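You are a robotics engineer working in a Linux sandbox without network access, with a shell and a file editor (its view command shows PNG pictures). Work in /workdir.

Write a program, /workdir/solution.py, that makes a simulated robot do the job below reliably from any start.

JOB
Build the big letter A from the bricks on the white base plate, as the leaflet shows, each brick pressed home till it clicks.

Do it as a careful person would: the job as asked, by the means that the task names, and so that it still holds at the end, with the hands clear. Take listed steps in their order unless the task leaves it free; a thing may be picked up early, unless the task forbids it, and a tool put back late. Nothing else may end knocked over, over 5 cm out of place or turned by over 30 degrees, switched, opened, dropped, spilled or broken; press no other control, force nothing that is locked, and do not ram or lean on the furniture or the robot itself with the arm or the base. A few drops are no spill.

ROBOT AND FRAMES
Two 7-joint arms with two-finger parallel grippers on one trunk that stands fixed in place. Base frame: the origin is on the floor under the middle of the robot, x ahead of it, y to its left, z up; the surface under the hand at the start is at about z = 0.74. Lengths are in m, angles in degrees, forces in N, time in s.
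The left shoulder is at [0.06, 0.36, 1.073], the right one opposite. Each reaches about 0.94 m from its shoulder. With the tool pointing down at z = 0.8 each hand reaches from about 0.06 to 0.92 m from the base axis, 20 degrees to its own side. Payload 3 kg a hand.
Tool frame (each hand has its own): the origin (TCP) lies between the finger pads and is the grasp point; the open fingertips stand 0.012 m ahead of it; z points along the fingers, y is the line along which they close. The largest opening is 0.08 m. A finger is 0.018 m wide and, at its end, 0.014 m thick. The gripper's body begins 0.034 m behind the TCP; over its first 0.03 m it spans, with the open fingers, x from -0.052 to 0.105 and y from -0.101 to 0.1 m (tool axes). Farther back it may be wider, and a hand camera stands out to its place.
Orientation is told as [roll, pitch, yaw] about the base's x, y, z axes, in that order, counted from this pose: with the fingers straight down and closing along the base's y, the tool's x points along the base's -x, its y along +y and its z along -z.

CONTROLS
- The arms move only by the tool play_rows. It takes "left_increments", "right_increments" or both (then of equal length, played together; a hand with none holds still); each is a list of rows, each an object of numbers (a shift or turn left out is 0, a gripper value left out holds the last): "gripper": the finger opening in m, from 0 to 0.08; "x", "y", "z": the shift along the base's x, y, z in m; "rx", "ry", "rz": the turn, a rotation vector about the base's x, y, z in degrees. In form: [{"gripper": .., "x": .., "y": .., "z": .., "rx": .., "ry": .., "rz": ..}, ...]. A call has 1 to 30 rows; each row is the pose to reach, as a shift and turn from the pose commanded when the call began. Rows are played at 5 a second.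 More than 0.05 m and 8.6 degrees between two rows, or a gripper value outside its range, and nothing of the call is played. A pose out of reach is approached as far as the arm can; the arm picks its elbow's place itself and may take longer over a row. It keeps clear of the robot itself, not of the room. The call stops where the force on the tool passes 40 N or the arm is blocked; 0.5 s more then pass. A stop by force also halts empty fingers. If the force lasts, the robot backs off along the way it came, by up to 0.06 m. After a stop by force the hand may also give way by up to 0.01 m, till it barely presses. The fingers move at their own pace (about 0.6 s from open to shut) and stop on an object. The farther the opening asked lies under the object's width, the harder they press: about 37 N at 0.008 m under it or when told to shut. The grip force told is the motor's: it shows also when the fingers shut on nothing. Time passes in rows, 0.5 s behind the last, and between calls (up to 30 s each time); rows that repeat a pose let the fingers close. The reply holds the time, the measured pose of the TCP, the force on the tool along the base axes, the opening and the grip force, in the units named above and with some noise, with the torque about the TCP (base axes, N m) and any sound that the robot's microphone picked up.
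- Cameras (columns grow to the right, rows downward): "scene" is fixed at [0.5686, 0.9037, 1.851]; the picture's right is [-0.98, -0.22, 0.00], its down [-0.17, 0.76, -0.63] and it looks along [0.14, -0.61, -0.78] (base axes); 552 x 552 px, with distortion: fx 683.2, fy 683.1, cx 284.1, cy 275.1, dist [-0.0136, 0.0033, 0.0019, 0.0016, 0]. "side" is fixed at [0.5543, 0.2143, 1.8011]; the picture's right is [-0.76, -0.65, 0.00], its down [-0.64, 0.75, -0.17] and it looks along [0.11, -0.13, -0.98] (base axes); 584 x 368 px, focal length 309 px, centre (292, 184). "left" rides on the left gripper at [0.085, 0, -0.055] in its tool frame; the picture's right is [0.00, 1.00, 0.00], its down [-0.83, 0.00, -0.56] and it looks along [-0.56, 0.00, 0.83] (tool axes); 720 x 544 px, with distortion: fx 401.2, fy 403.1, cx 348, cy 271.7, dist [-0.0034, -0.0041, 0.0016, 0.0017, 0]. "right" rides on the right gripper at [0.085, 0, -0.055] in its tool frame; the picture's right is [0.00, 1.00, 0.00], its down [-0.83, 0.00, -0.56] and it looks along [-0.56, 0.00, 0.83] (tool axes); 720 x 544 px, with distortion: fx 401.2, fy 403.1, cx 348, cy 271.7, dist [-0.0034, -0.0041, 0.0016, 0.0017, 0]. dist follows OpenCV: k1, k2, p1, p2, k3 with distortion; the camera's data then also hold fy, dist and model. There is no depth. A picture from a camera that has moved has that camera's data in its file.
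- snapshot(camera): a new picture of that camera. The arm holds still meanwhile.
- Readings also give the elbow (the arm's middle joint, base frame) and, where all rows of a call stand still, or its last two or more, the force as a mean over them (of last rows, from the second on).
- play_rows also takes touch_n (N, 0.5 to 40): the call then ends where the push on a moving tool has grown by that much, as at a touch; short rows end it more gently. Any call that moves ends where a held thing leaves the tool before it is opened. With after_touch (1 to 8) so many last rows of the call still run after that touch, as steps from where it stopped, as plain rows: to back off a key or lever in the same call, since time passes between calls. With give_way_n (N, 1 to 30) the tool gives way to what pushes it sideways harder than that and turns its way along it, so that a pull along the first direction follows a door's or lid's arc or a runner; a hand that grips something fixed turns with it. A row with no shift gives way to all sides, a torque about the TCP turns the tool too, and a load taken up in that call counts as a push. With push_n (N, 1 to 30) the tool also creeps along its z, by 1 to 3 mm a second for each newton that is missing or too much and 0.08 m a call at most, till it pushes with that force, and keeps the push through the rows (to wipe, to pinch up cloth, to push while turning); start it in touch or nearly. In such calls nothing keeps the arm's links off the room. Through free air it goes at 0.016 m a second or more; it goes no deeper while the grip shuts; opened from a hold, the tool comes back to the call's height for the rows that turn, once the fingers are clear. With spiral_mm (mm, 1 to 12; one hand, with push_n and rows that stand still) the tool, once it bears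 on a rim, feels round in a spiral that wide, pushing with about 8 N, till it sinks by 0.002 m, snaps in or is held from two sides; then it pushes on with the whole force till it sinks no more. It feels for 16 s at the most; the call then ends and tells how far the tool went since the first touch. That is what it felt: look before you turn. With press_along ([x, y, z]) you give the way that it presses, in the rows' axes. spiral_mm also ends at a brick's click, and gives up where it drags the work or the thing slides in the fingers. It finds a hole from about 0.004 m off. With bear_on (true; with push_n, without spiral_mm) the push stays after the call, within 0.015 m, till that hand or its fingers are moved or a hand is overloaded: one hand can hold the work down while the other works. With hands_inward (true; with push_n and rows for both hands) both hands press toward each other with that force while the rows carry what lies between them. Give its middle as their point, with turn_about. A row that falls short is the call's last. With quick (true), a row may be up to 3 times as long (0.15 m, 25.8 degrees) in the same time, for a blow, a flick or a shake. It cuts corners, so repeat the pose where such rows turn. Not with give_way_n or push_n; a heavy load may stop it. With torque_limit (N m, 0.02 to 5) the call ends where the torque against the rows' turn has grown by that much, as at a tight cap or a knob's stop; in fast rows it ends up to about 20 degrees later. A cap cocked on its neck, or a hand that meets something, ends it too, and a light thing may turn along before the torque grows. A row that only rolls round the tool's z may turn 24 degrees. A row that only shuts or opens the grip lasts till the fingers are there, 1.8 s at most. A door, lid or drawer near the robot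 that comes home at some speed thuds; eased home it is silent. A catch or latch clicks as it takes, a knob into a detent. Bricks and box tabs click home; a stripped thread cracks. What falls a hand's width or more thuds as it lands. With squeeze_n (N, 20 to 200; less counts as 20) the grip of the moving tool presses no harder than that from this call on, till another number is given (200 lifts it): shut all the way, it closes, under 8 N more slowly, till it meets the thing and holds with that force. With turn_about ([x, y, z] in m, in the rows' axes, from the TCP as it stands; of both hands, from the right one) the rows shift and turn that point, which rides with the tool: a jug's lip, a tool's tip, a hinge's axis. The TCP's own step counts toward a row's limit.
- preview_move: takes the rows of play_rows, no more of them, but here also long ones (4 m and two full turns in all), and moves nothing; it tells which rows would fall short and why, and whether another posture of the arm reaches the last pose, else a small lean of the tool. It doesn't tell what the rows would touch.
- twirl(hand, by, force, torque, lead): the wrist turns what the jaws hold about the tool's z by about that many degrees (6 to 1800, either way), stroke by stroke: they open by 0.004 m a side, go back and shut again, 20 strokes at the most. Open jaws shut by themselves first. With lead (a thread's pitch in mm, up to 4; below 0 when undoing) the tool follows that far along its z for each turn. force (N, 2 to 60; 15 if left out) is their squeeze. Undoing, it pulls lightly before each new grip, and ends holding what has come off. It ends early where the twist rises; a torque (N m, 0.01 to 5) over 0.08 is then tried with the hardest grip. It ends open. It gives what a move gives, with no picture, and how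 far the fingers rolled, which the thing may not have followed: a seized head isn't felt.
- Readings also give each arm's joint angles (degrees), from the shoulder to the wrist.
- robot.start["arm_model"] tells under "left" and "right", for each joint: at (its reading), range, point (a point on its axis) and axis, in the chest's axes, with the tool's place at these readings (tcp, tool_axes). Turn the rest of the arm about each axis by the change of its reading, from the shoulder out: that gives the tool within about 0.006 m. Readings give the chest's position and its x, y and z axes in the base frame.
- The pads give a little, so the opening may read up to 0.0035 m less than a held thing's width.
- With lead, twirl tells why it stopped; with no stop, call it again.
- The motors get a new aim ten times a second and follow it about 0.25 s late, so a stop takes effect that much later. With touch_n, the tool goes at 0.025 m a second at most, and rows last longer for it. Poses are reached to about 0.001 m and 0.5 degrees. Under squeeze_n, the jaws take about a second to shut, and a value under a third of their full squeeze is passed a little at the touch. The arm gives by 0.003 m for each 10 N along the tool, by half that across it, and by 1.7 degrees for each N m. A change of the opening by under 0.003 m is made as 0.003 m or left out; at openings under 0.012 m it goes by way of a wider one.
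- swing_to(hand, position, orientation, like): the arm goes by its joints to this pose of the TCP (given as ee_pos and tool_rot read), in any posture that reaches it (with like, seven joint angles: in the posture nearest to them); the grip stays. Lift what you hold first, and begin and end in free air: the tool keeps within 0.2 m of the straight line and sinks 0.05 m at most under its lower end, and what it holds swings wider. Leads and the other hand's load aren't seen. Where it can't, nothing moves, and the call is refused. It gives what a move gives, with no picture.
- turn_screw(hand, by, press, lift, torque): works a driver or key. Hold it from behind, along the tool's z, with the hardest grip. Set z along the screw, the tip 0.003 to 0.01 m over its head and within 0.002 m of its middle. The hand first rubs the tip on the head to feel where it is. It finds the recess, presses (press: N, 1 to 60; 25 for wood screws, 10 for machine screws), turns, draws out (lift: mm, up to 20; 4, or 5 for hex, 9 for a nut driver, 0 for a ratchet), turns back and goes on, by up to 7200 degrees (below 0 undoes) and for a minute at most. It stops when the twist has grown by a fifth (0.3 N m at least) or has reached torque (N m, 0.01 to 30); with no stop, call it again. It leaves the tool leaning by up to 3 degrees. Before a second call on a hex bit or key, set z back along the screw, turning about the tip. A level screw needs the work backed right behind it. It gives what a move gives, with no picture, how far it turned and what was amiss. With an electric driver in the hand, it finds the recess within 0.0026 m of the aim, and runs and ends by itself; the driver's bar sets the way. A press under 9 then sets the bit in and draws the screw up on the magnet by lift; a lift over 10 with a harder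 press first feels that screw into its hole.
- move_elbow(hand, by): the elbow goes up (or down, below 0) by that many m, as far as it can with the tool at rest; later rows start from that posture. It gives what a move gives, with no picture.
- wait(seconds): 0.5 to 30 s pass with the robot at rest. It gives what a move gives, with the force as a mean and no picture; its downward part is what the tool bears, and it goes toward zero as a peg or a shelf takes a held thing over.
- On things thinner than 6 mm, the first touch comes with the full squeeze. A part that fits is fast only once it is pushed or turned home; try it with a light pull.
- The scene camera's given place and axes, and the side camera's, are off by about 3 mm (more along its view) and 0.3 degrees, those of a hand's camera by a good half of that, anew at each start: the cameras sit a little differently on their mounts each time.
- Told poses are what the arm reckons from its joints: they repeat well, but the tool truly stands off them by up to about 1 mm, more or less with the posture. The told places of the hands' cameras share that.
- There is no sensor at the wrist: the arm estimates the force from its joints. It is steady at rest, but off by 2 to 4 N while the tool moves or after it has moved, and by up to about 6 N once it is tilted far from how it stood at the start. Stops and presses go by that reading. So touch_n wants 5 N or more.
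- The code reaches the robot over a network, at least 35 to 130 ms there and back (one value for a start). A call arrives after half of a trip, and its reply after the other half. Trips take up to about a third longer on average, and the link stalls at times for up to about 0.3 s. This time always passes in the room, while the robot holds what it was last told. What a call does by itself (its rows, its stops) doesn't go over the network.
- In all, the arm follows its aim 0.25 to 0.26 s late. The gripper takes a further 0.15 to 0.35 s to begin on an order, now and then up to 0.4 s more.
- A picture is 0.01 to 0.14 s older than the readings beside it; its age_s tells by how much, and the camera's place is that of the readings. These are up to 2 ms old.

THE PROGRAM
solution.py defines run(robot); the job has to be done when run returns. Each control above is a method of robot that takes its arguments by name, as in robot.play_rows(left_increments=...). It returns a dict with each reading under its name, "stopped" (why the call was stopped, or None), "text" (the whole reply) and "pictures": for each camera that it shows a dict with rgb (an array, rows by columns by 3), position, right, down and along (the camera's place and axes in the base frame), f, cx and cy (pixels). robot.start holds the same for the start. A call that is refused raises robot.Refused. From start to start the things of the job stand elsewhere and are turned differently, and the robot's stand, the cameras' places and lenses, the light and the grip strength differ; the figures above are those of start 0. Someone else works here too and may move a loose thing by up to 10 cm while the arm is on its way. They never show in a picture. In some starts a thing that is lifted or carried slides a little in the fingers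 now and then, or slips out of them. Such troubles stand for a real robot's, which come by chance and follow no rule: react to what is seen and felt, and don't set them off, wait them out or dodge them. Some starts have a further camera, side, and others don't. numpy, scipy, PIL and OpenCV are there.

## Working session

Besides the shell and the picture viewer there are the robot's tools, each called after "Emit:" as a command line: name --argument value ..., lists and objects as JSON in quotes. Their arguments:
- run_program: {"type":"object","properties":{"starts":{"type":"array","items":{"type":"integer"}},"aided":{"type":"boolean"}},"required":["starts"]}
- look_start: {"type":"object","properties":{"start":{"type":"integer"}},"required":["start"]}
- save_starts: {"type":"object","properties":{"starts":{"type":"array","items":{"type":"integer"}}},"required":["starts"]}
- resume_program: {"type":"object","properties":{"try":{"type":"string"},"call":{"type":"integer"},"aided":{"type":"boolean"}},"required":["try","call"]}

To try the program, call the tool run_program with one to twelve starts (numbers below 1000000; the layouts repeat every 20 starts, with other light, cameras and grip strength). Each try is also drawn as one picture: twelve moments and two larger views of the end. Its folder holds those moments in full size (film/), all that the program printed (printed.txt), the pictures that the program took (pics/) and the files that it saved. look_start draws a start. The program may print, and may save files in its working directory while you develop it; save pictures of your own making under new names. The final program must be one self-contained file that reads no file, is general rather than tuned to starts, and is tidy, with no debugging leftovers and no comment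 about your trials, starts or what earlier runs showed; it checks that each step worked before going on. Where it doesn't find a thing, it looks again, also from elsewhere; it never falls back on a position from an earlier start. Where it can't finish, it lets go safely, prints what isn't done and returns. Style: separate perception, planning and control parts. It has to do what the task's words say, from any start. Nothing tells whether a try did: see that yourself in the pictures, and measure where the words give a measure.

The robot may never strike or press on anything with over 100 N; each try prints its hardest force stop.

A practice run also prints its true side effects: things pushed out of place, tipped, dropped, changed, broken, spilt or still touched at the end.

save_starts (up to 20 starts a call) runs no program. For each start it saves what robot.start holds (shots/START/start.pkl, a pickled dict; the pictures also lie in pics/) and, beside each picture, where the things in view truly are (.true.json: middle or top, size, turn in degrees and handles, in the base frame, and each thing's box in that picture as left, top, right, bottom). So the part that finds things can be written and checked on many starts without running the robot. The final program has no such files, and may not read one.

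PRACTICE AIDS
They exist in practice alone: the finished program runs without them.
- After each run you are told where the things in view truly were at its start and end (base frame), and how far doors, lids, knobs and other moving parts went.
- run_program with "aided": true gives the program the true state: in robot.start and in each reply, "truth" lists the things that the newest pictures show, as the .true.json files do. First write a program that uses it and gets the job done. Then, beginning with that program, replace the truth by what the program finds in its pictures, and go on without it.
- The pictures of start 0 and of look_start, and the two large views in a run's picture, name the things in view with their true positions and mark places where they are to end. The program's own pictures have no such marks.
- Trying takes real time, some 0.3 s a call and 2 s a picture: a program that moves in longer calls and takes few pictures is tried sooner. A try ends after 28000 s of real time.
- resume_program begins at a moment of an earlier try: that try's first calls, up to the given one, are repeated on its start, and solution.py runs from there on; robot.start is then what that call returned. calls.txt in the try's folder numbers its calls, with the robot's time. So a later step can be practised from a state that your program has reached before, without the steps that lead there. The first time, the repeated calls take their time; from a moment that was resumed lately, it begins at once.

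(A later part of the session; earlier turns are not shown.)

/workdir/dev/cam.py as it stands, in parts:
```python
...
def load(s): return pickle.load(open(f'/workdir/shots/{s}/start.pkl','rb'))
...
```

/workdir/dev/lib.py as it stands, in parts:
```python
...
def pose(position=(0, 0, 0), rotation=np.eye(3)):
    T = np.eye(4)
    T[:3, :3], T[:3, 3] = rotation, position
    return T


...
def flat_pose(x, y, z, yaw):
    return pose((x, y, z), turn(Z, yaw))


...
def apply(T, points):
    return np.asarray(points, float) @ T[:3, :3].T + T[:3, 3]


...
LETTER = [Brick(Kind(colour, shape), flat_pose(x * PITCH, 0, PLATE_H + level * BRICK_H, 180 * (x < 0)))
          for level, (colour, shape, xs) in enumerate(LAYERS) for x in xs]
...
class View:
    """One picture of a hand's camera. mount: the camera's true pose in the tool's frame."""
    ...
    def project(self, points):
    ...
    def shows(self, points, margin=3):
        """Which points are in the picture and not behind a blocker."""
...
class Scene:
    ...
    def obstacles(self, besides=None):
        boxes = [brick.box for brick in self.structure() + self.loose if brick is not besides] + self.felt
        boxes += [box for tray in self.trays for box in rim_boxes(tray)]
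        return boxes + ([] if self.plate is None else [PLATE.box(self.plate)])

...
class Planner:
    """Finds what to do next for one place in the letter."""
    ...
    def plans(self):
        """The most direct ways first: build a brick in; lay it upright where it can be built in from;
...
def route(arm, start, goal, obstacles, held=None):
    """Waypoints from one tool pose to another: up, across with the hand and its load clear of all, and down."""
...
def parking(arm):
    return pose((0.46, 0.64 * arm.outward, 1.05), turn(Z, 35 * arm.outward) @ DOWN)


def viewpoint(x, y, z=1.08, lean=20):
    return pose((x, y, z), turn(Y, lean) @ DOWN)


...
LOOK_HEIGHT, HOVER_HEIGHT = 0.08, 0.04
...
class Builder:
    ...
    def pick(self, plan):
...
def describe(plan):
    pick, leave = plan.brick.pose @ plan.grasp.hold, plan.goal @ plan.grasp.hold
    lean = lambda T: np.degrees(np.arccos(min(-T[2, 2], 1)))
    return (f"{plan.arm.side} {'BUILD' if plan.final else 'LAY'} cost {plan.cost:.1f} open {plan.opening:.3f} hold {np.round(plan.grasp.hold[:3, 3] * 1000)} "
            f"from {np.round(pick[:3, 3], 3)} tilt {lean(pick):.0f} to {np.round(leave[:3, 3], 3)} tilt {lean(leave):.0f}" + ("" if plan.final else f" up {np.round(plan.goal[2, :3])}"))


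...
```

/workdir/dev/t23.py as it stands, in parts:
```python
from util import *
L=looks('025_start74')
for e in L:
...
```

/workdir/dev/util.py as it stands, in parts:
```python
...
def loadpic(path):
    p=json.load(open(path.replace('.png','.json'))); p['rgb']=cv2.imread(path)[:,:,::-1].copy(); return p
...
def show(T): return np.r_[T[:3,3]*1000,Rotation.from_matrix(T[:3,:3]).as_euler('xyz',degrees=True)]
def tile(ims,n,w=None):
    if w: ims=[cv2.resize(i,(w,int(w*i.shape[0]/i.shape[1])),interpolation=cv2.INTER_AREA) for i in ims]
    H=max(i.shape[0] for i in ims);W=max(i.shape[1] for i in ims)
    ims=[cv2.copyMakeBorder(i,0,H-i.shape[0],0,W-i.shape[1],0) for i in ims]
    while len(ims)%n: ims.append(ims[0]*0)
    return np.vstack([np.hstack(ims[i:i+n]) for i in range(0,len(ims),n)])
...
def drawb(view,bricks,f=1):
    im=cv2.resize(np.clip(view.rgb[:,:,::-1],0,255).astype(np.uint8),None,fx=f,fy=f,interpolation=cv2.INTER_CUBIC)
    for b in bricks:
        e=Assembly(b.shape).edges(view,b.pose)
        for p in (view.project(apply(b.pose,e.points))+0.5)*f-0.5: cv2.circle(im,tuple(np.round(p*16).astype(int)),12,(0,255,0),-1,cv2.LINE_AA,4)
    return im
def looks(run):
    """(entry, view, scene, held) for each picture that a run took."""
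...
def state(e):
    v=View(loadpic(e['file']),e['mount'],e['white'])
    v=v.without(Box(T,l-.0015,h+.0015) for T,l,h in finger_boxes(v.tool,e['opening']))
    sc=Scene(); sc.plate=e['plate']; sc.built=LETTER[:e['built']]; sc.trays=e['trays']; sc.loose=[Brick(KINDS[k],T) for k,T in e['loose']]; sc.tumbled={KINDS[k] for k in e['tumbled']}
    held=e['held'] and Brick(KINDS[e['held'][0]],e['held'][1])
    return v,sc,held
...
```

View /workdir/runs/026_start45/film.png

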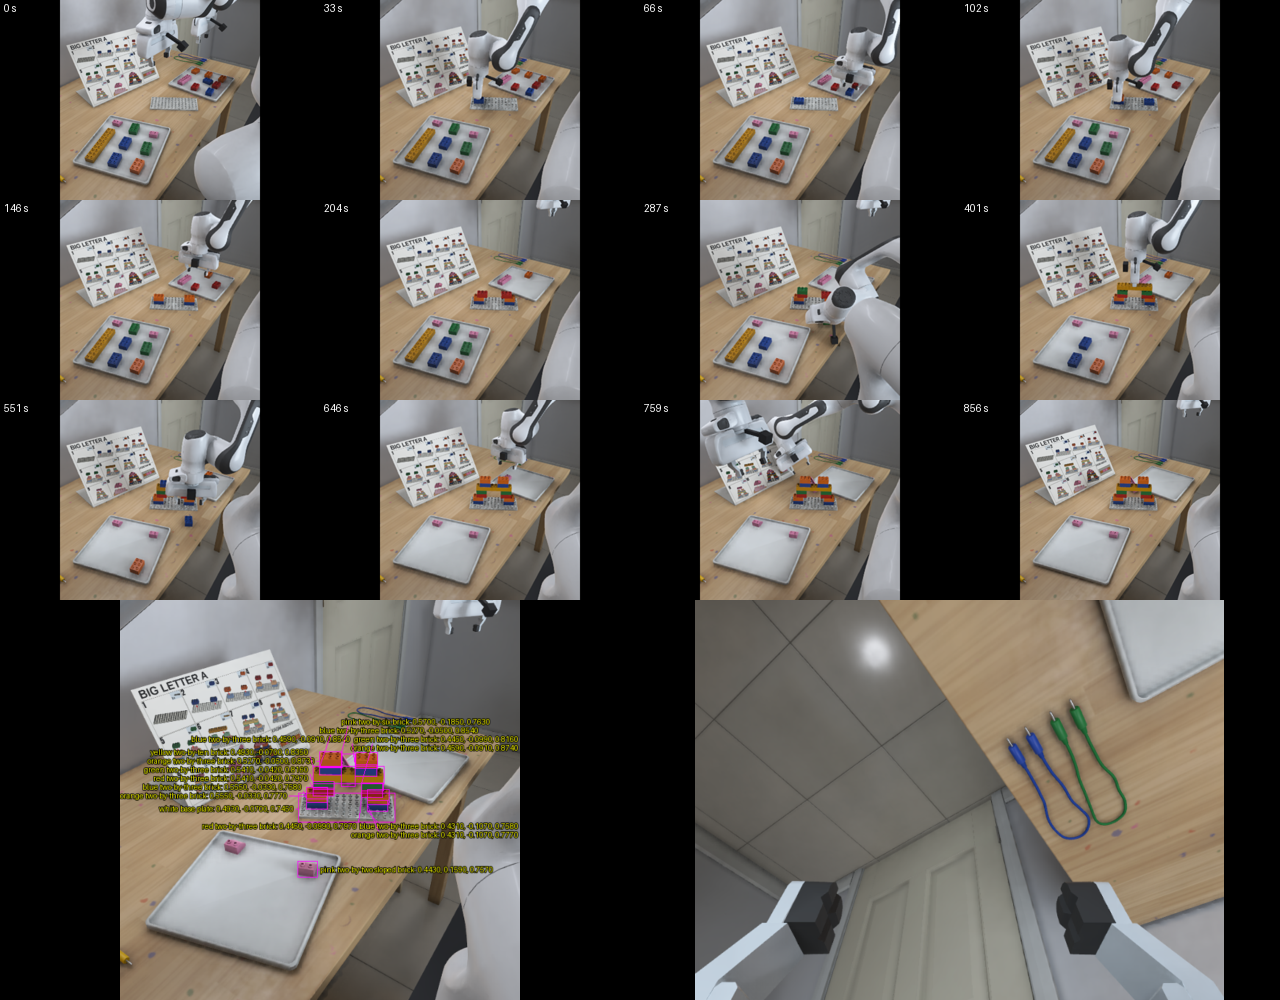

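```bash
cd /workdir; grep -E "^(58[0-9]|59[0-2]) " runs/026_start45/joints.txt; sed -n '583,590p' runs/026_start45/calls.txt | cut -c1-400; cd dev; cat > t24.py <<'E'
from util import *
import pickle
class FakeArm:
    def __init__(s,side,T=None):
        st=pickle.load(open('/workdir/shots/0/start.pkl','rb'))
        s.side=side; s.outward=1 if side=='left' else -1
        m=st['arm_model'][side]
        s.shoulder=np.add(st['chest position'],np.array(m['point'][0])@st['chest axes'])
        s.middle_roll=s.outward*np.mean(m['range'][-1]); s.pose=s.aim=parking(s) if T is None else T; s.held=None
def at(run,call):
    L=looks(run); e=[x for x in L if x['call']>=call][0]; return (e,)+state(e)
if __name__=='__main__':
    e,v,sc,held=at('026_start45',592)
    arms=[FakeArm('left'),FakeArm('right',viewpoint(.43,-.07,1.04,10))]
    for p in itertools.islice(Planner(arms,sc,LETTER[13]).plans(),3):
        print(describe(p)); pick=p.brick.pose@p.grasp.hold; print(show(pick), pick[:3,:3])
        for T in route(p.arm,p.arm.aim,pick@pose((0.02,0,-LOOK_HEIGHT)),sc.obstacles()): print('  ',show(T))
E
python3 t24.py
```

```text
581 right [24.7, 4.1, 8.9, 131.1, -0.8, 44.9, 3.5] [ 0.49 -0.07  0.96]
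583 right [25.3, -6.3, 10.2, 129.0, 7.3, 65.7, 32.1] [ 0.43 -0.07  1.04]
586 right [3.1, 59.0, 10.1, 61.7, 1.9, 98.6, -122.6] [ 0.67 -0.23  0.83]
587 left [-31.3, -9.4, -3.5, 131.0, -0.8, 58.3, 0.6] [0.46 0.64 1.06]
588 left [-31.3, -8.7, -3.6, 131.8, -0.8, 56.9, 0.6] [0.46 0.64 1.05]
589 right [2.4, 51.7, 11.3, 60.0, 2.5, 107.7, -121.1] [ 0.67 -0.23  0.93]
590 right [-15.1, -9.7, -19.4, 132.1, -3.6, 56.8, 2.9] [ 0.46 -0.64  1.05]
592 left [-8.4, -5.6, 17.8, 120.8, 4.6, 84.2, 7.7] [0.5  0.27 1.08]
583 663.2 s play_rows
584 663.2 s snapshot
585 669.6 s preview_move
586 675.3 s play_rows
587 676.0 s play_rows
588 676.8 s play_rows
589 678.0 s play_rows
590 684.0 s play_rows
right LAY cost 11.6 open 0.056 hold [40.  0.  6.] from [ 0.61 -0.21  0.77] tilt 41 to [ 0.52 -0.29  0.83] tilt 45 up [1. 0. 0.]
[ 607.89 -206.71  768.91  149.54   29.48  -55.23] [[ 0.5  -0.57 -0.66]
 [-0.72 -0.7   0.06]
 [-0.49  0.44 -0.75]]
   [ 670.49 -225.76  931.01  149.54   29.48  -55.23]
   [ 670.49 -225.76  819.09  149.54   29.48  -55.23]
right LAY cost 11.6 open 0.056 hold [40.  0.  6.] from [ 0.61 -0.21  0.77] tilt 41 to [ 0.52 -0.29  0.83] tilt 45 up [1. 0. 0.]
[ 607.89 -206.71  768.91  149.54   29.48  -55.23] [[ 0.5  -0.57 -0.66]
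 [-0.72 -0.7   0.06]
 [-0.49  0.44 -0.75]]
   [ 670.49 -225.76  931.01  149.54   29.48  -55.23]
   [ 670.49 -225.76  819.09  149.54   29.48  -55.23]
right LAY cost 11.6 open 0.056 hold [40.  0.  6.] from [ 0.61 -0.21  0.77] tilt 41 to [ 0.48 -0.29  0.83] tilt 45 up [1. 0. 0.]
[ 607.89 -206.71  768.91  149.54   29.48  -55.23] [[ 0.5  -0.57 -0.66]
 [-0.72 -0.7   0.06]
 [-0.49  0.44 -0.75]]
   [ 670.49 -225.76  931.01  149.54   29.48  -55.23]
   [ 670.49 -225.76  819.09  149.54   29.48  -55.23]
```

```bash
cd /workdir/dev && ls ../shots/0 ../shots/0/pics && python3 - <<'E'
import json,cv2,numpy as np,sys
sys.path.insert(0,'.')
from util import *
d=json.load(open('/workdir/shots/0/pics/000_scene.true.json'))
print(type(d), [t.get('name') for t in (d if isinstance(d,list) else d.get('things',[]))] , list(d.keys()) if isinstance(d,dict) else '')
ims=[]
for s in range(20):
    im=cv2.imread(f'/workdir/shots/{s}/pics/000_scene.png'); cv2.putText(im,str(s),(5,30),0,1,(0,255,255),2); ims.append(im)
    j=json.load(open(f'/workdir/shots/{s}/pics/000_scene.json')); print(s,im.shape,np.round(j['position'],2),np.round(j['along'],2),round(j['f']))
cv2.imwrite('a.png',tile(ims,5,400))
E
```

```text
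../shots/0:
pics
start.pkl

../shots/0/pics:
000_left.json
000_left.png
000_left.true.json
000_right.json
000_right.png
000_right.true.json
000_scene.json
000_scene.png
000_scene.true.json
000_side.json
000_side.png
000_side.true.json
<class 'dict'> ['white base plate', 'blue two-by-three brick', 'blue two-by-three brick', 'orange two-by-three brick', 'orange two-by-three brick', 'red two-by-three brick', 'red two-by-three brick', 'green two-by-three brick', 'green two-by-three brick', 'yellow two-by-ten brick', 'blue two-by-three brick', 'blue two-by-three brick', 'orange two-by-three brick', 'orange two-by-three brick', 'pink two-by-six brick', 'pink two-by-two sloped brick'] ['time_s', 'things']
0 (552, 552, 3) [0.57 0.9  1.85] [ 0.14 -0.61 -0.78] 683
1 (552, 552, 3) [ 1.   -0.45  1.52] [-0.5   0.47 -0.73] 481
2 (552, 552, 3) [0.24 0.66 1.53] [ 0.33 -0.56 -0.76] 586
3 (552, 552, 3) [0.87 0.57 1.6 ] [-0.35 -0.52 -0.78] 514
4 (552, 552, 3) [ 1.04 -0.59  1.56] [-0.52  0.46 -0.72] 483
5 (552, 552, 3) [0.96 0.35 1.59] [-0.54 -0.34 -0.77] 478
6 (552, 552, 3) [ 1.   -0.56  1.5 ] [-0.44  0.51 -0.74] 500
7 (552, 552, 3) [ 0.84 -0.72  1.49] [-0.34  0.6  -0.73] 508
8 (552, 552, 3) [ 0.98 -0.37  1.68] [-0.43  0.28 -0.86] 467
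9 (552, 552, 3) [1.   0.53 1.61] [-0.44 -0.48 -0.76] 570
10 (552, 552, 3) [0.07 0.87 1.73] [ 0.36 -0.57 -0.74] 746
11 (552, 552, 3) [ 0.32 -0.78  1.95] [ 0.23  0.53 -0.82] 709
12 (552, 552, 3) [ 0.15 -1.03  1.58] [ 0.32  0.74 -0.59] 746
13 (552, 552, 3) [0.05 0.91 1.57] [ 0.34 -0.72 -0.61] 746
14 (552, 552, 3) [ 1.05 -0.64  1.46] [-0.41  0.62 -0.67] 524
15 (552, 552, 3) [ 0.93 -0.64  1.46] [-0.48  0.54 -0.69] 489
16 (552, 552, 3) [0.38 0.9  1.67] [ 0.23 -0.67 -0.71] 746
17 (552, 552, 3) [1.06 0.1  1.64] [-0.51 -0.23 -0.83] 481
18 (552, 552, 3) [0.52 0.75 1.43] [ 0.21 -0.72 -0.66] 537
19 (552, 552, 3) [ 1.09 -0.46  1.57] [-0.43  0.43 -0.79] 487
```

View /workdir/dev/a.png

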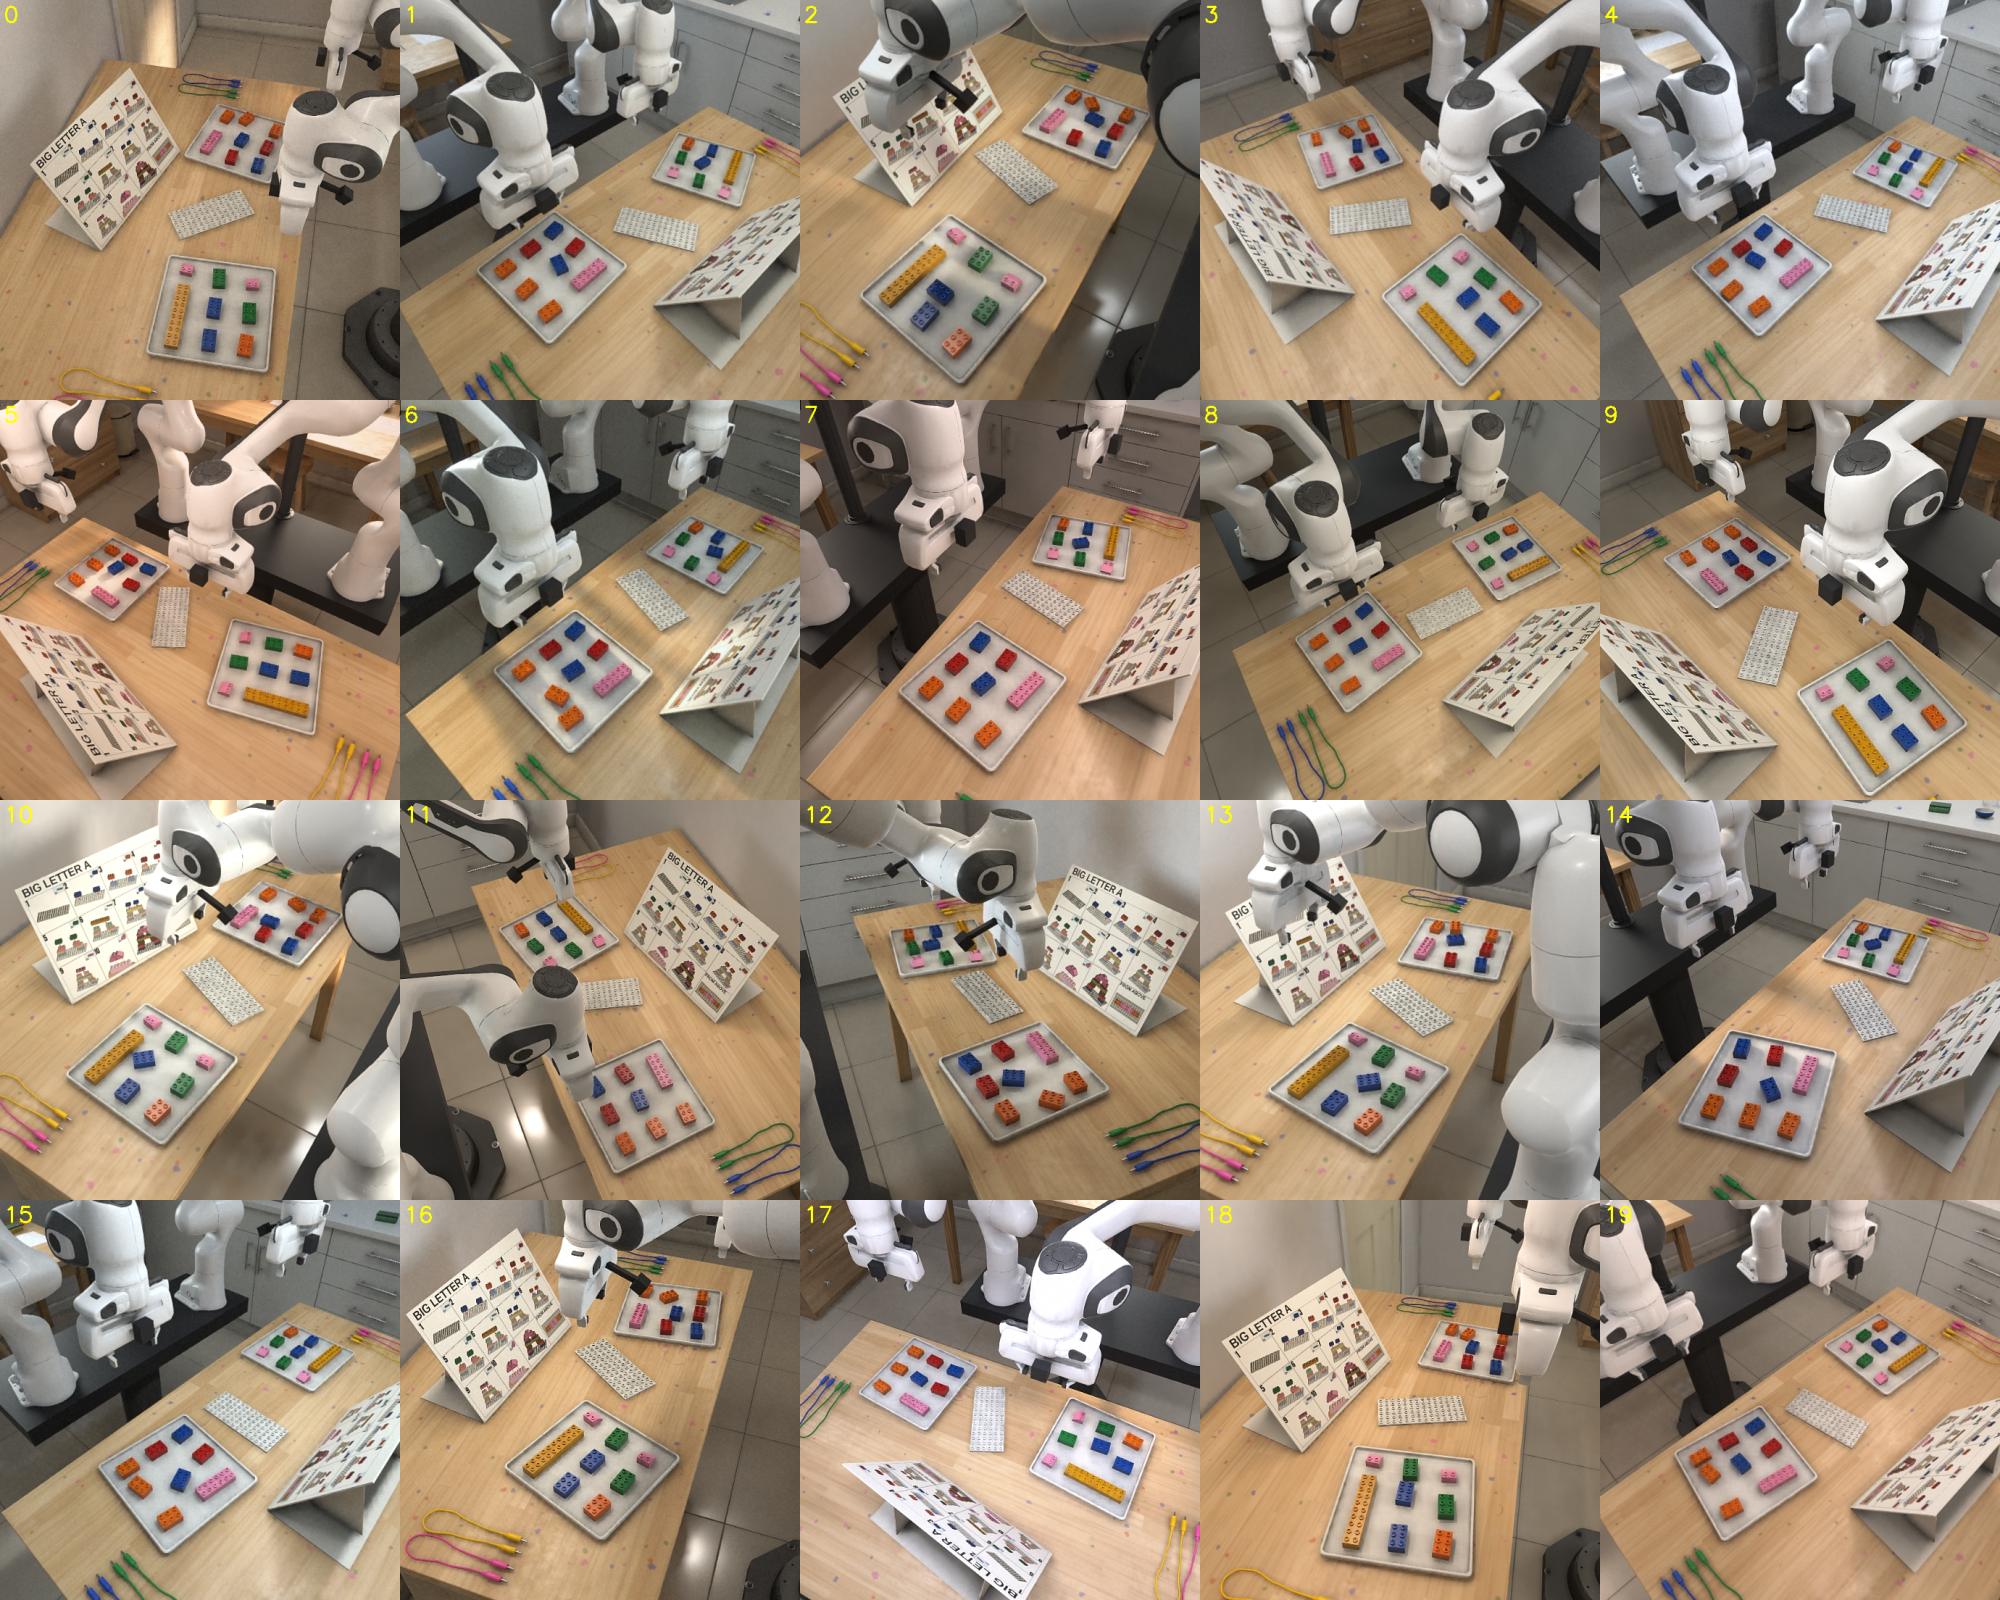

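```bash
cd /workdir/dev && python3 - <<'E'
from util import *
ims=[]
for r in ['025_start60','025_start74','025_start53','025_start57','025_start76','026_start45']:
    L=looks(r)
    for e in L[:2]:
        im=cv2.imread(e['file']); cv2.putText(im,r[4:]+' '+e['side'],(5,30),0,1,(0,255,255),2); ims.append(im)
cv2.imwrite('a.png',tile(ims,4,500))
ims=[]
for s in (0,14,13,17,16,5):
    for side in ('left','right'):
        im=cv2.imread(f'/workdir/shots/{s}/pics/000_{side}.png'); cv2.putText(im,f'{s} {side}',(5,30),0,1,(0,255,255),2); ims.append(im)
cv2.imwrite('b.png',tile(ims,4,500))
E
```

```text
(no output)
```

View /workdir/dev/a.png

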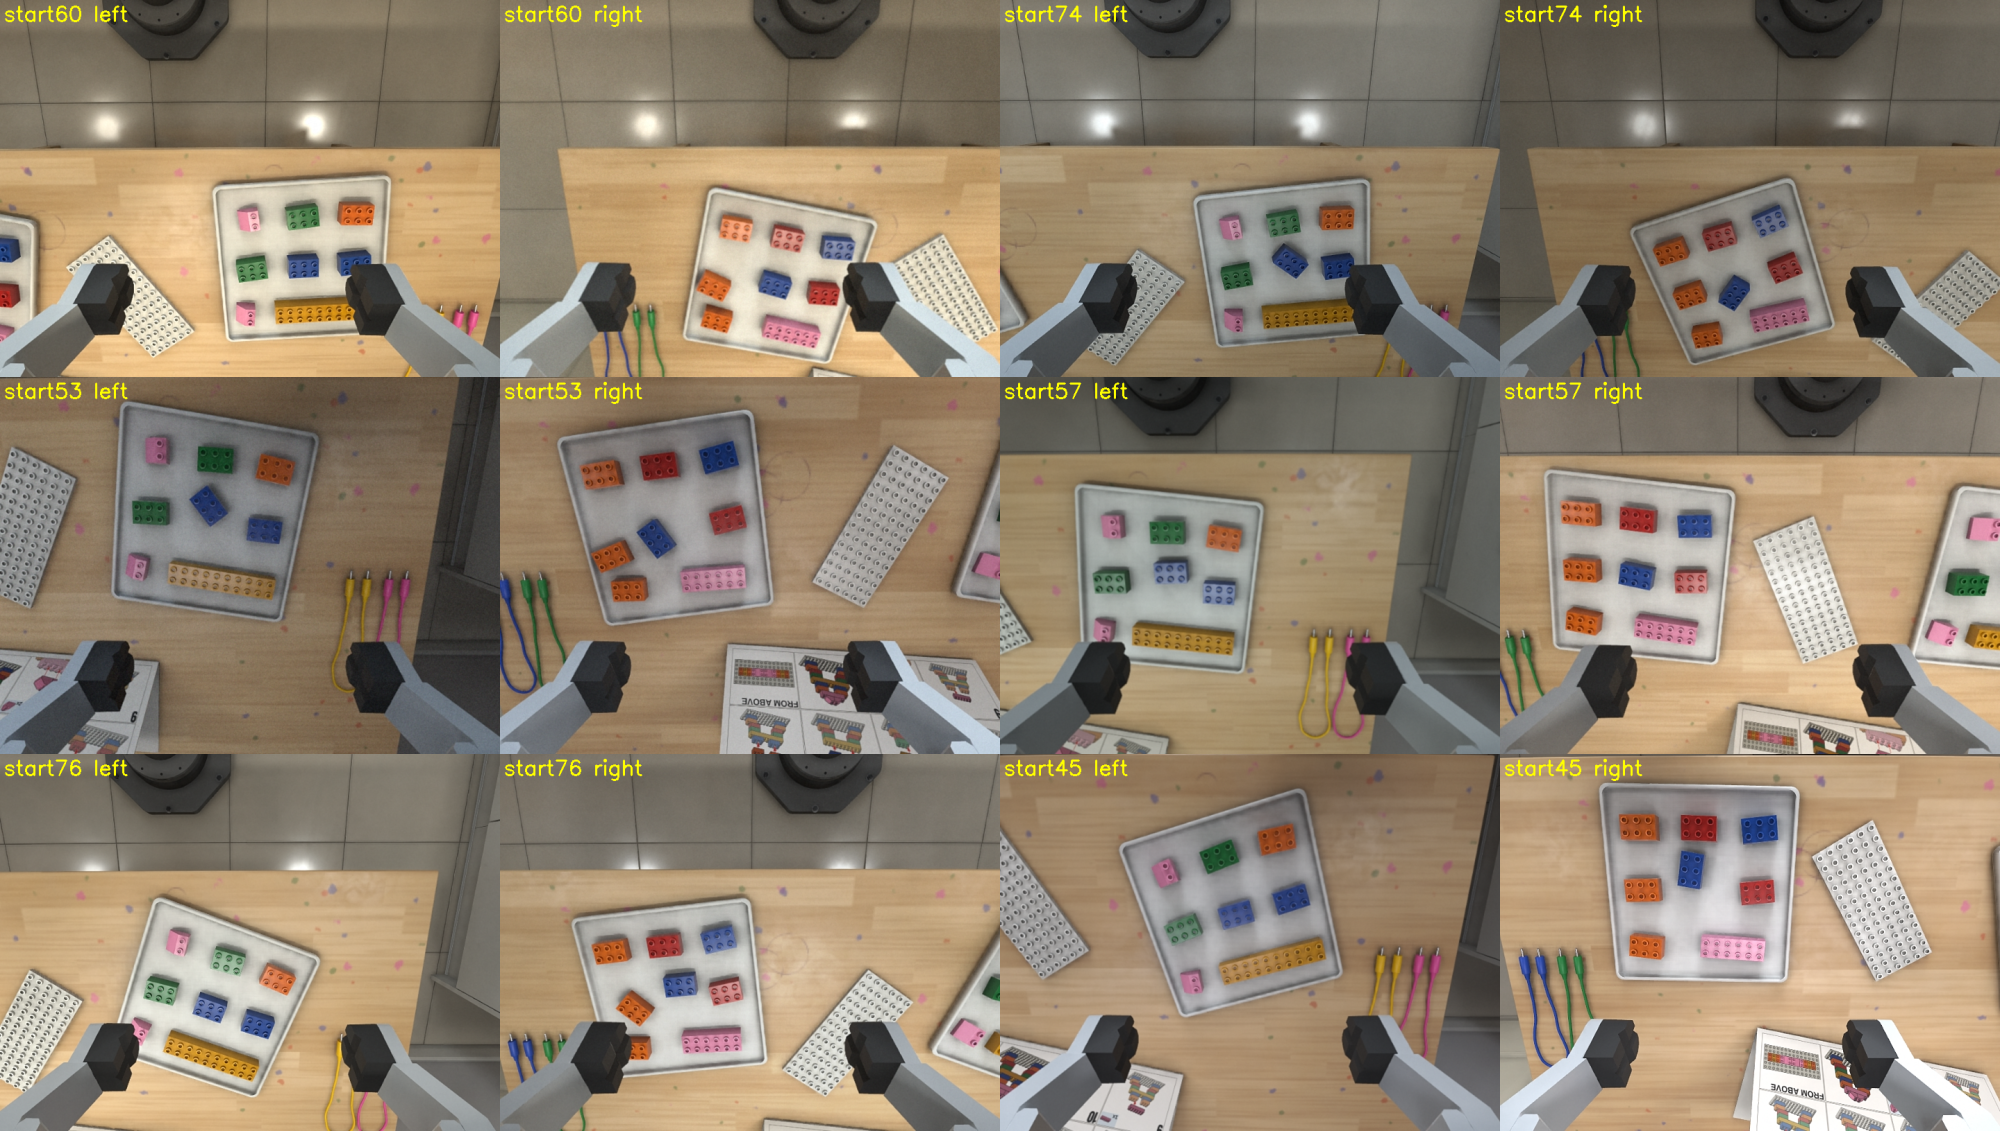

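View /workdir/dev/b.png

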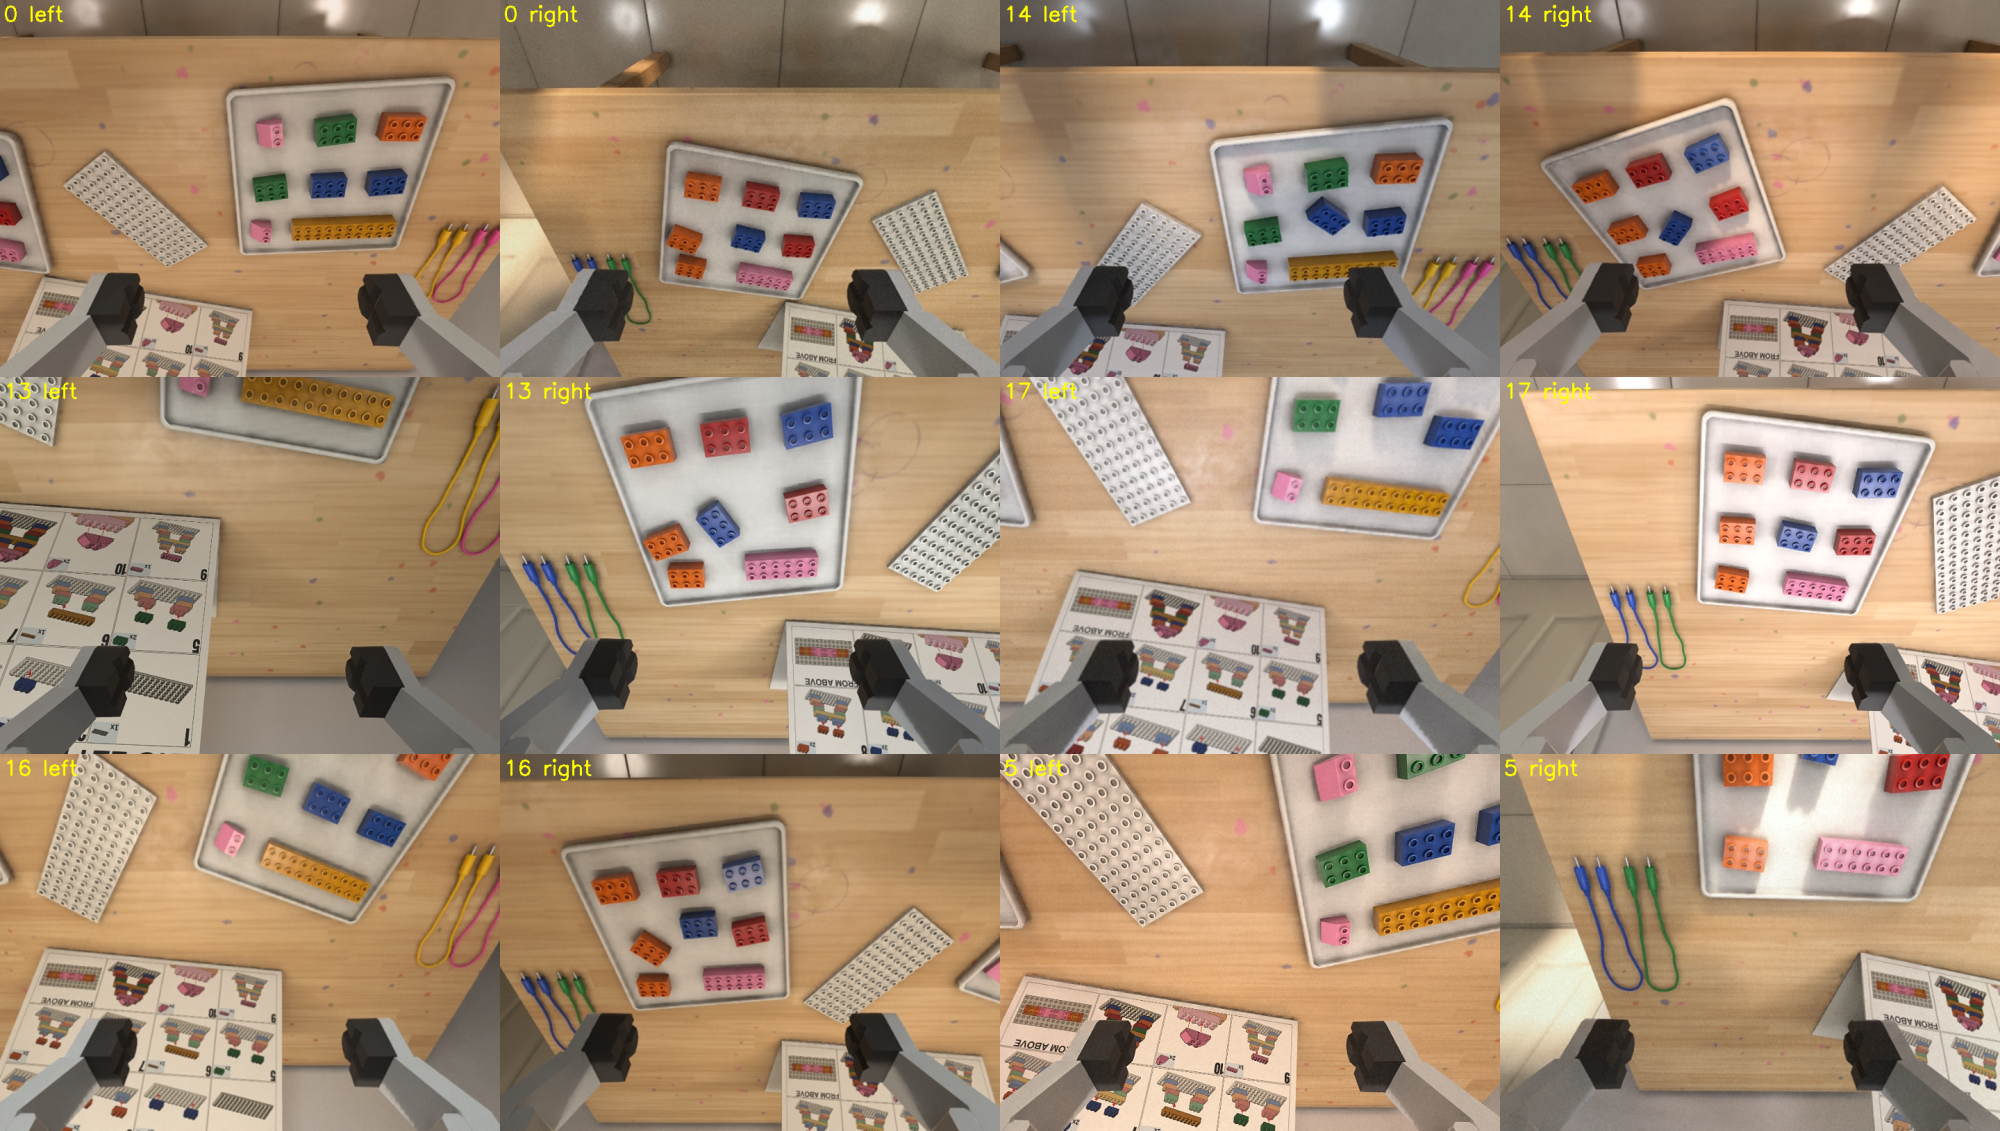

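```bash
cd /workdir/dev && python3 - <<'E'
from util import *
ims=[]
for s in (0,18,16,5):
    im=cv2.imread(f'/workdir/shots/{s}/pics/000_scene.png')
    y0=60 if s!=5 else 252
    im=cv2.resize(im[y0:y0+300,0:300],None,fx=3,fy=3,interpolation=cv2.INTER_CUBIC)
    for k in range(0,300,20):
        cv2.putText(im,str(k),(k*3,12),0,0.4,(0,0,255),1); cv2.putText(im,str(k+y0),(0,k*3+4),0,0.4,(0,0,255),1)
        for j in range(0,300,20): cv2.circle(im,(k*3+1,j*3+1),1,(255,0,0),-1)
    ims.append(im)
cv2.imwrite('a.png',tile(ims,2))
E
```

```text
(no output)
```

View /workdir/dev/a.png

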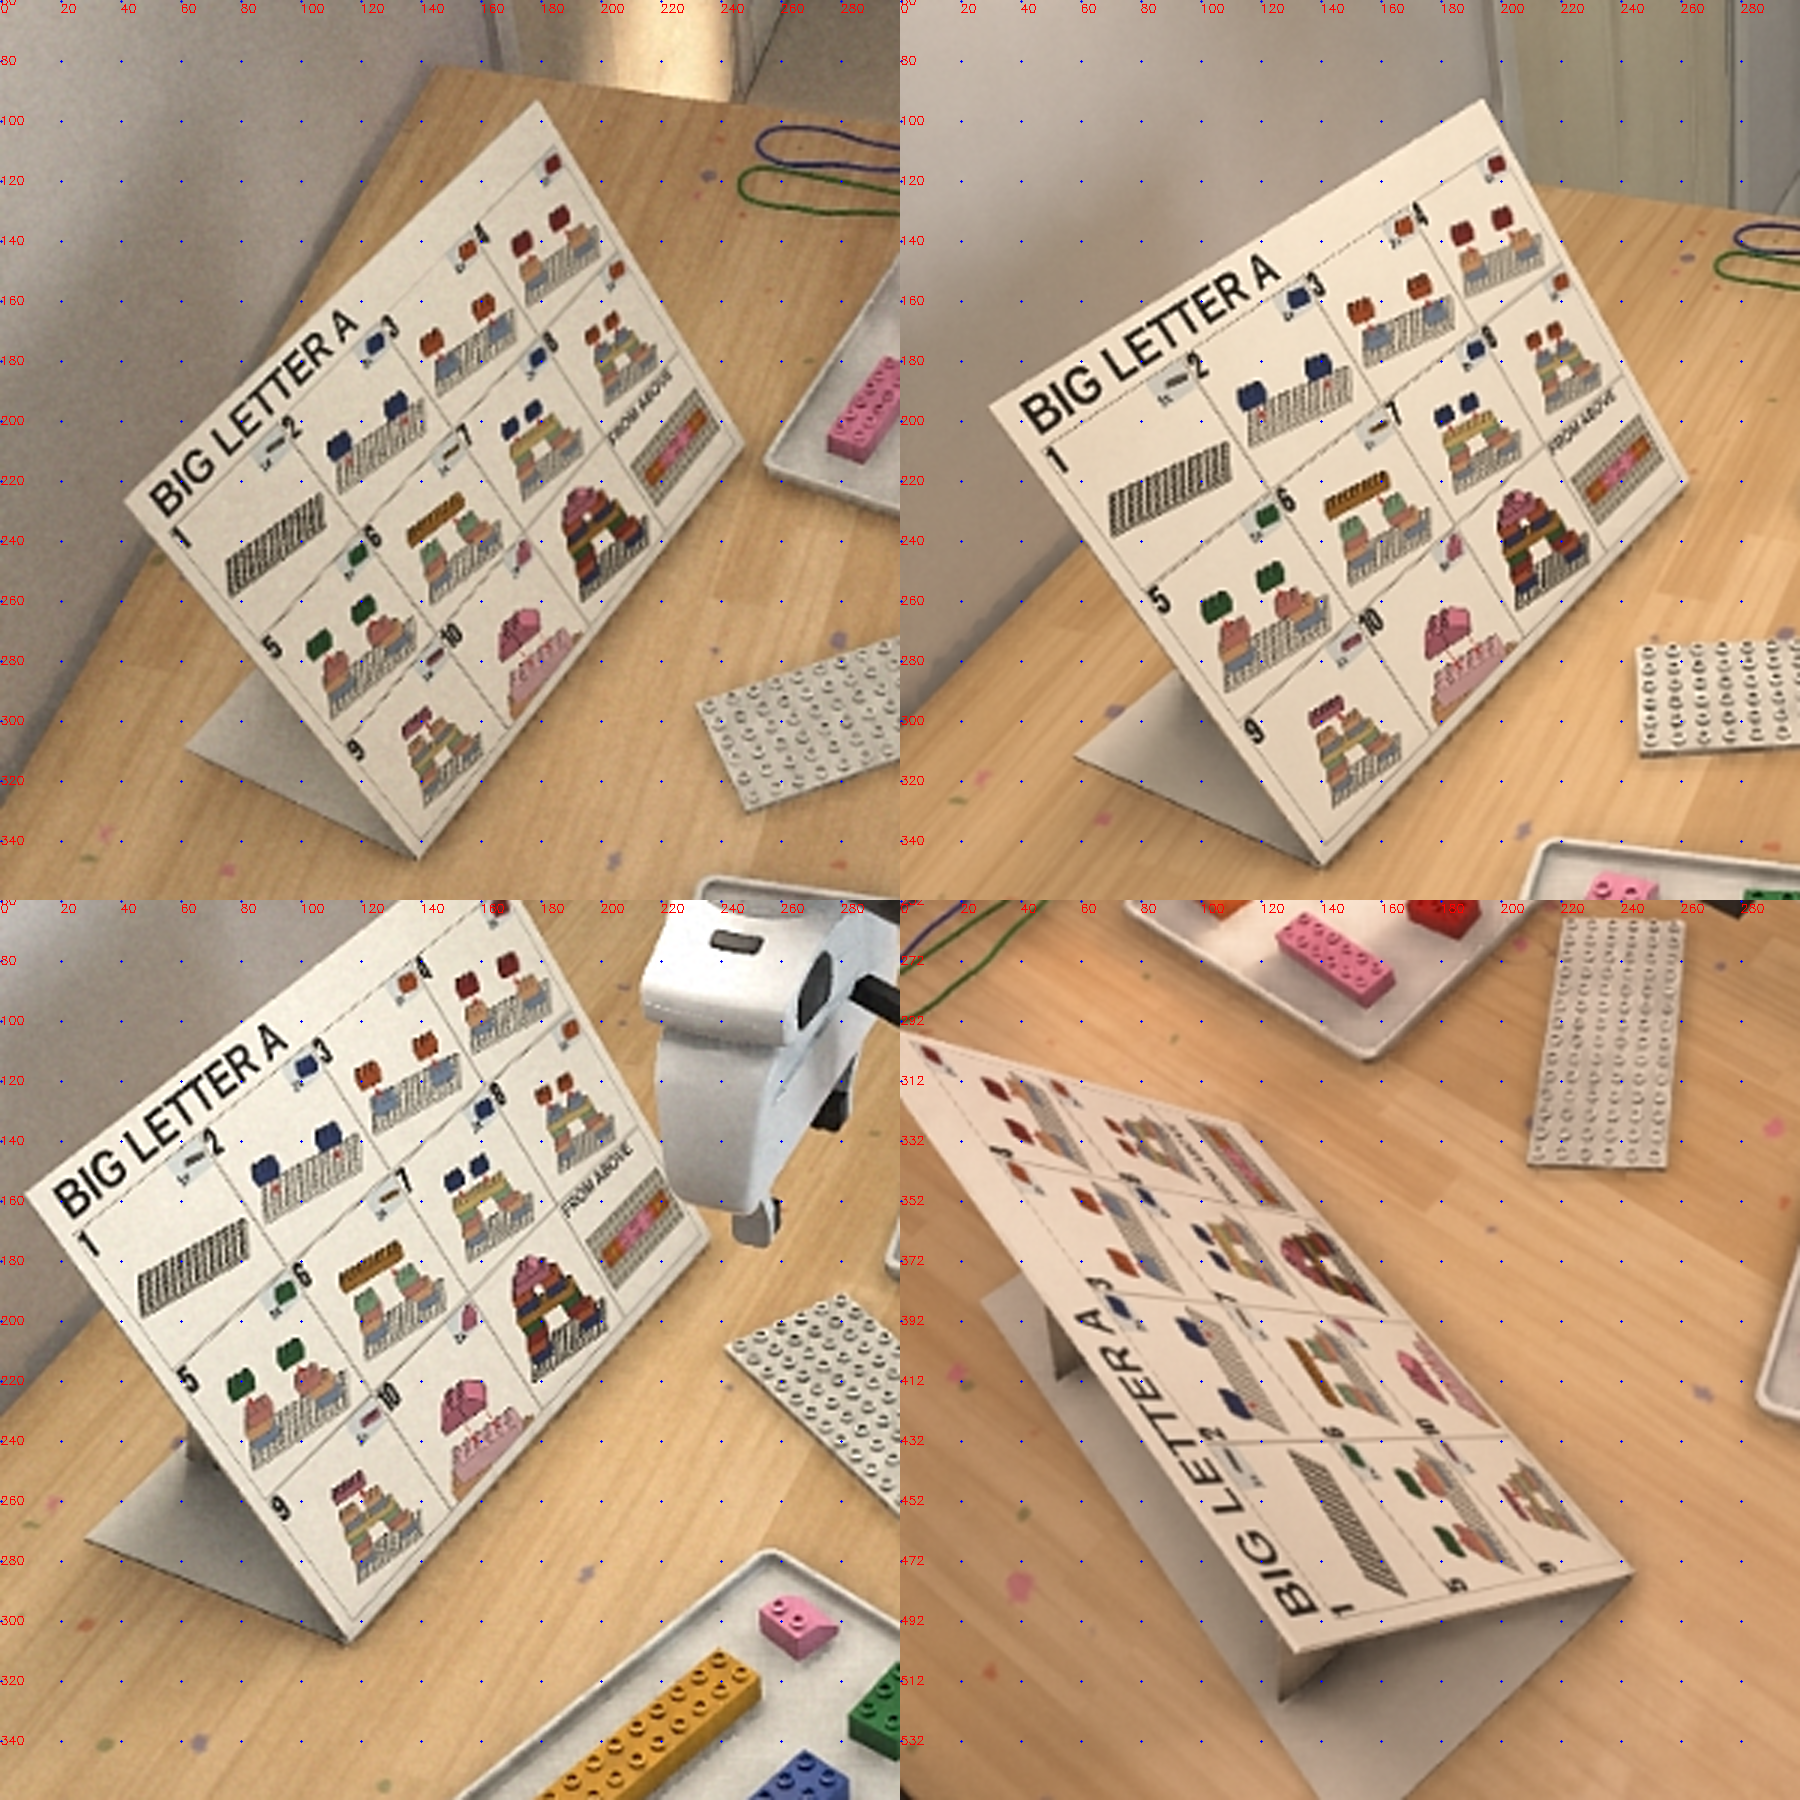

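```bash
cd /workdir/dev && python3 - <<'E'
from util import *
from scipy.optimize import least_squares
# corners: bottom-left, bottom-right, top-right, top-left (reader's view), picture px of the mosaic
obs={0:[(419,858),(745,440),(538,100),(124,501)],18:[(1323-900,864),(1688-900,481),(1482-900,98),(989-900,406)]}
for s,pts in obs.items():
    p=loadpic(f'/workdir/shots/{s}/pics/000_scene.png'); v=View(p)
    uv=(np.array(pts)-1)/3+(0,60)
    def model(q):
        x,y,yaw,w,l,t=q
        c=np.array([(0,w/2,0),(0,-w/2,0),(l*np.cos(t),-w/2,l*np.sin(t)),(l*np.cos(t),w/2,l*np.sin(t))])
        return apply(flat_pose(x,y,0.743,yaw),c)
    r=least_squares(lambda q:(v.project(model(q))-uv).ravel(),[.9,0,0,.4,.3,1.])
    print(s,np.round(r.x,3),np.degrees(r.x[-1]),np.abs(r.fun).max())
E
```

```text
0 [  0.94   0.06 -15.1    0.42   0.3    1.04] 59.5937032117338 0.2515129262243363
18 [  0.88   0.04 -11.32   0.42   0.3    1.05] 60.12705711982577 0.29821923861891264
```

```bash
cd /workdir/dev && cat > t25.py <<'E'
"""t25.py RUN:call,call ... -> a.png with the loose bricks known AFTER each picture drawn in"""
from util import *
ims=[]
for arg in sys.argv[1:]:
    run,calls=arg.split(':'); L=looks(run)
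    for c in map(int,calls.split(',')):
        i=next(i for i,e in enumerate(L) if e['call']>=c); e=L[i]
        v,sc,held=state(e); after=state(L[min(i+1,len(L)-1)])[1]
        im=drawb(v,[b for b in after.loose if v.shows(b.hull).mean()>0.1]); cv2.putText(im,f"{run[4:]} {e['call']} {e['by']}",(5,25),0,0.8,(0,255,255),2); ims.append(im)
cv2.imwrite('a.png',tile(ims,3,660))
E
python3 t25.py 026_start41:282,285,288 026_start45:584,599,602 026_start42:230,265,288 026_start47:206,231,234
```

```text
(no output)
```

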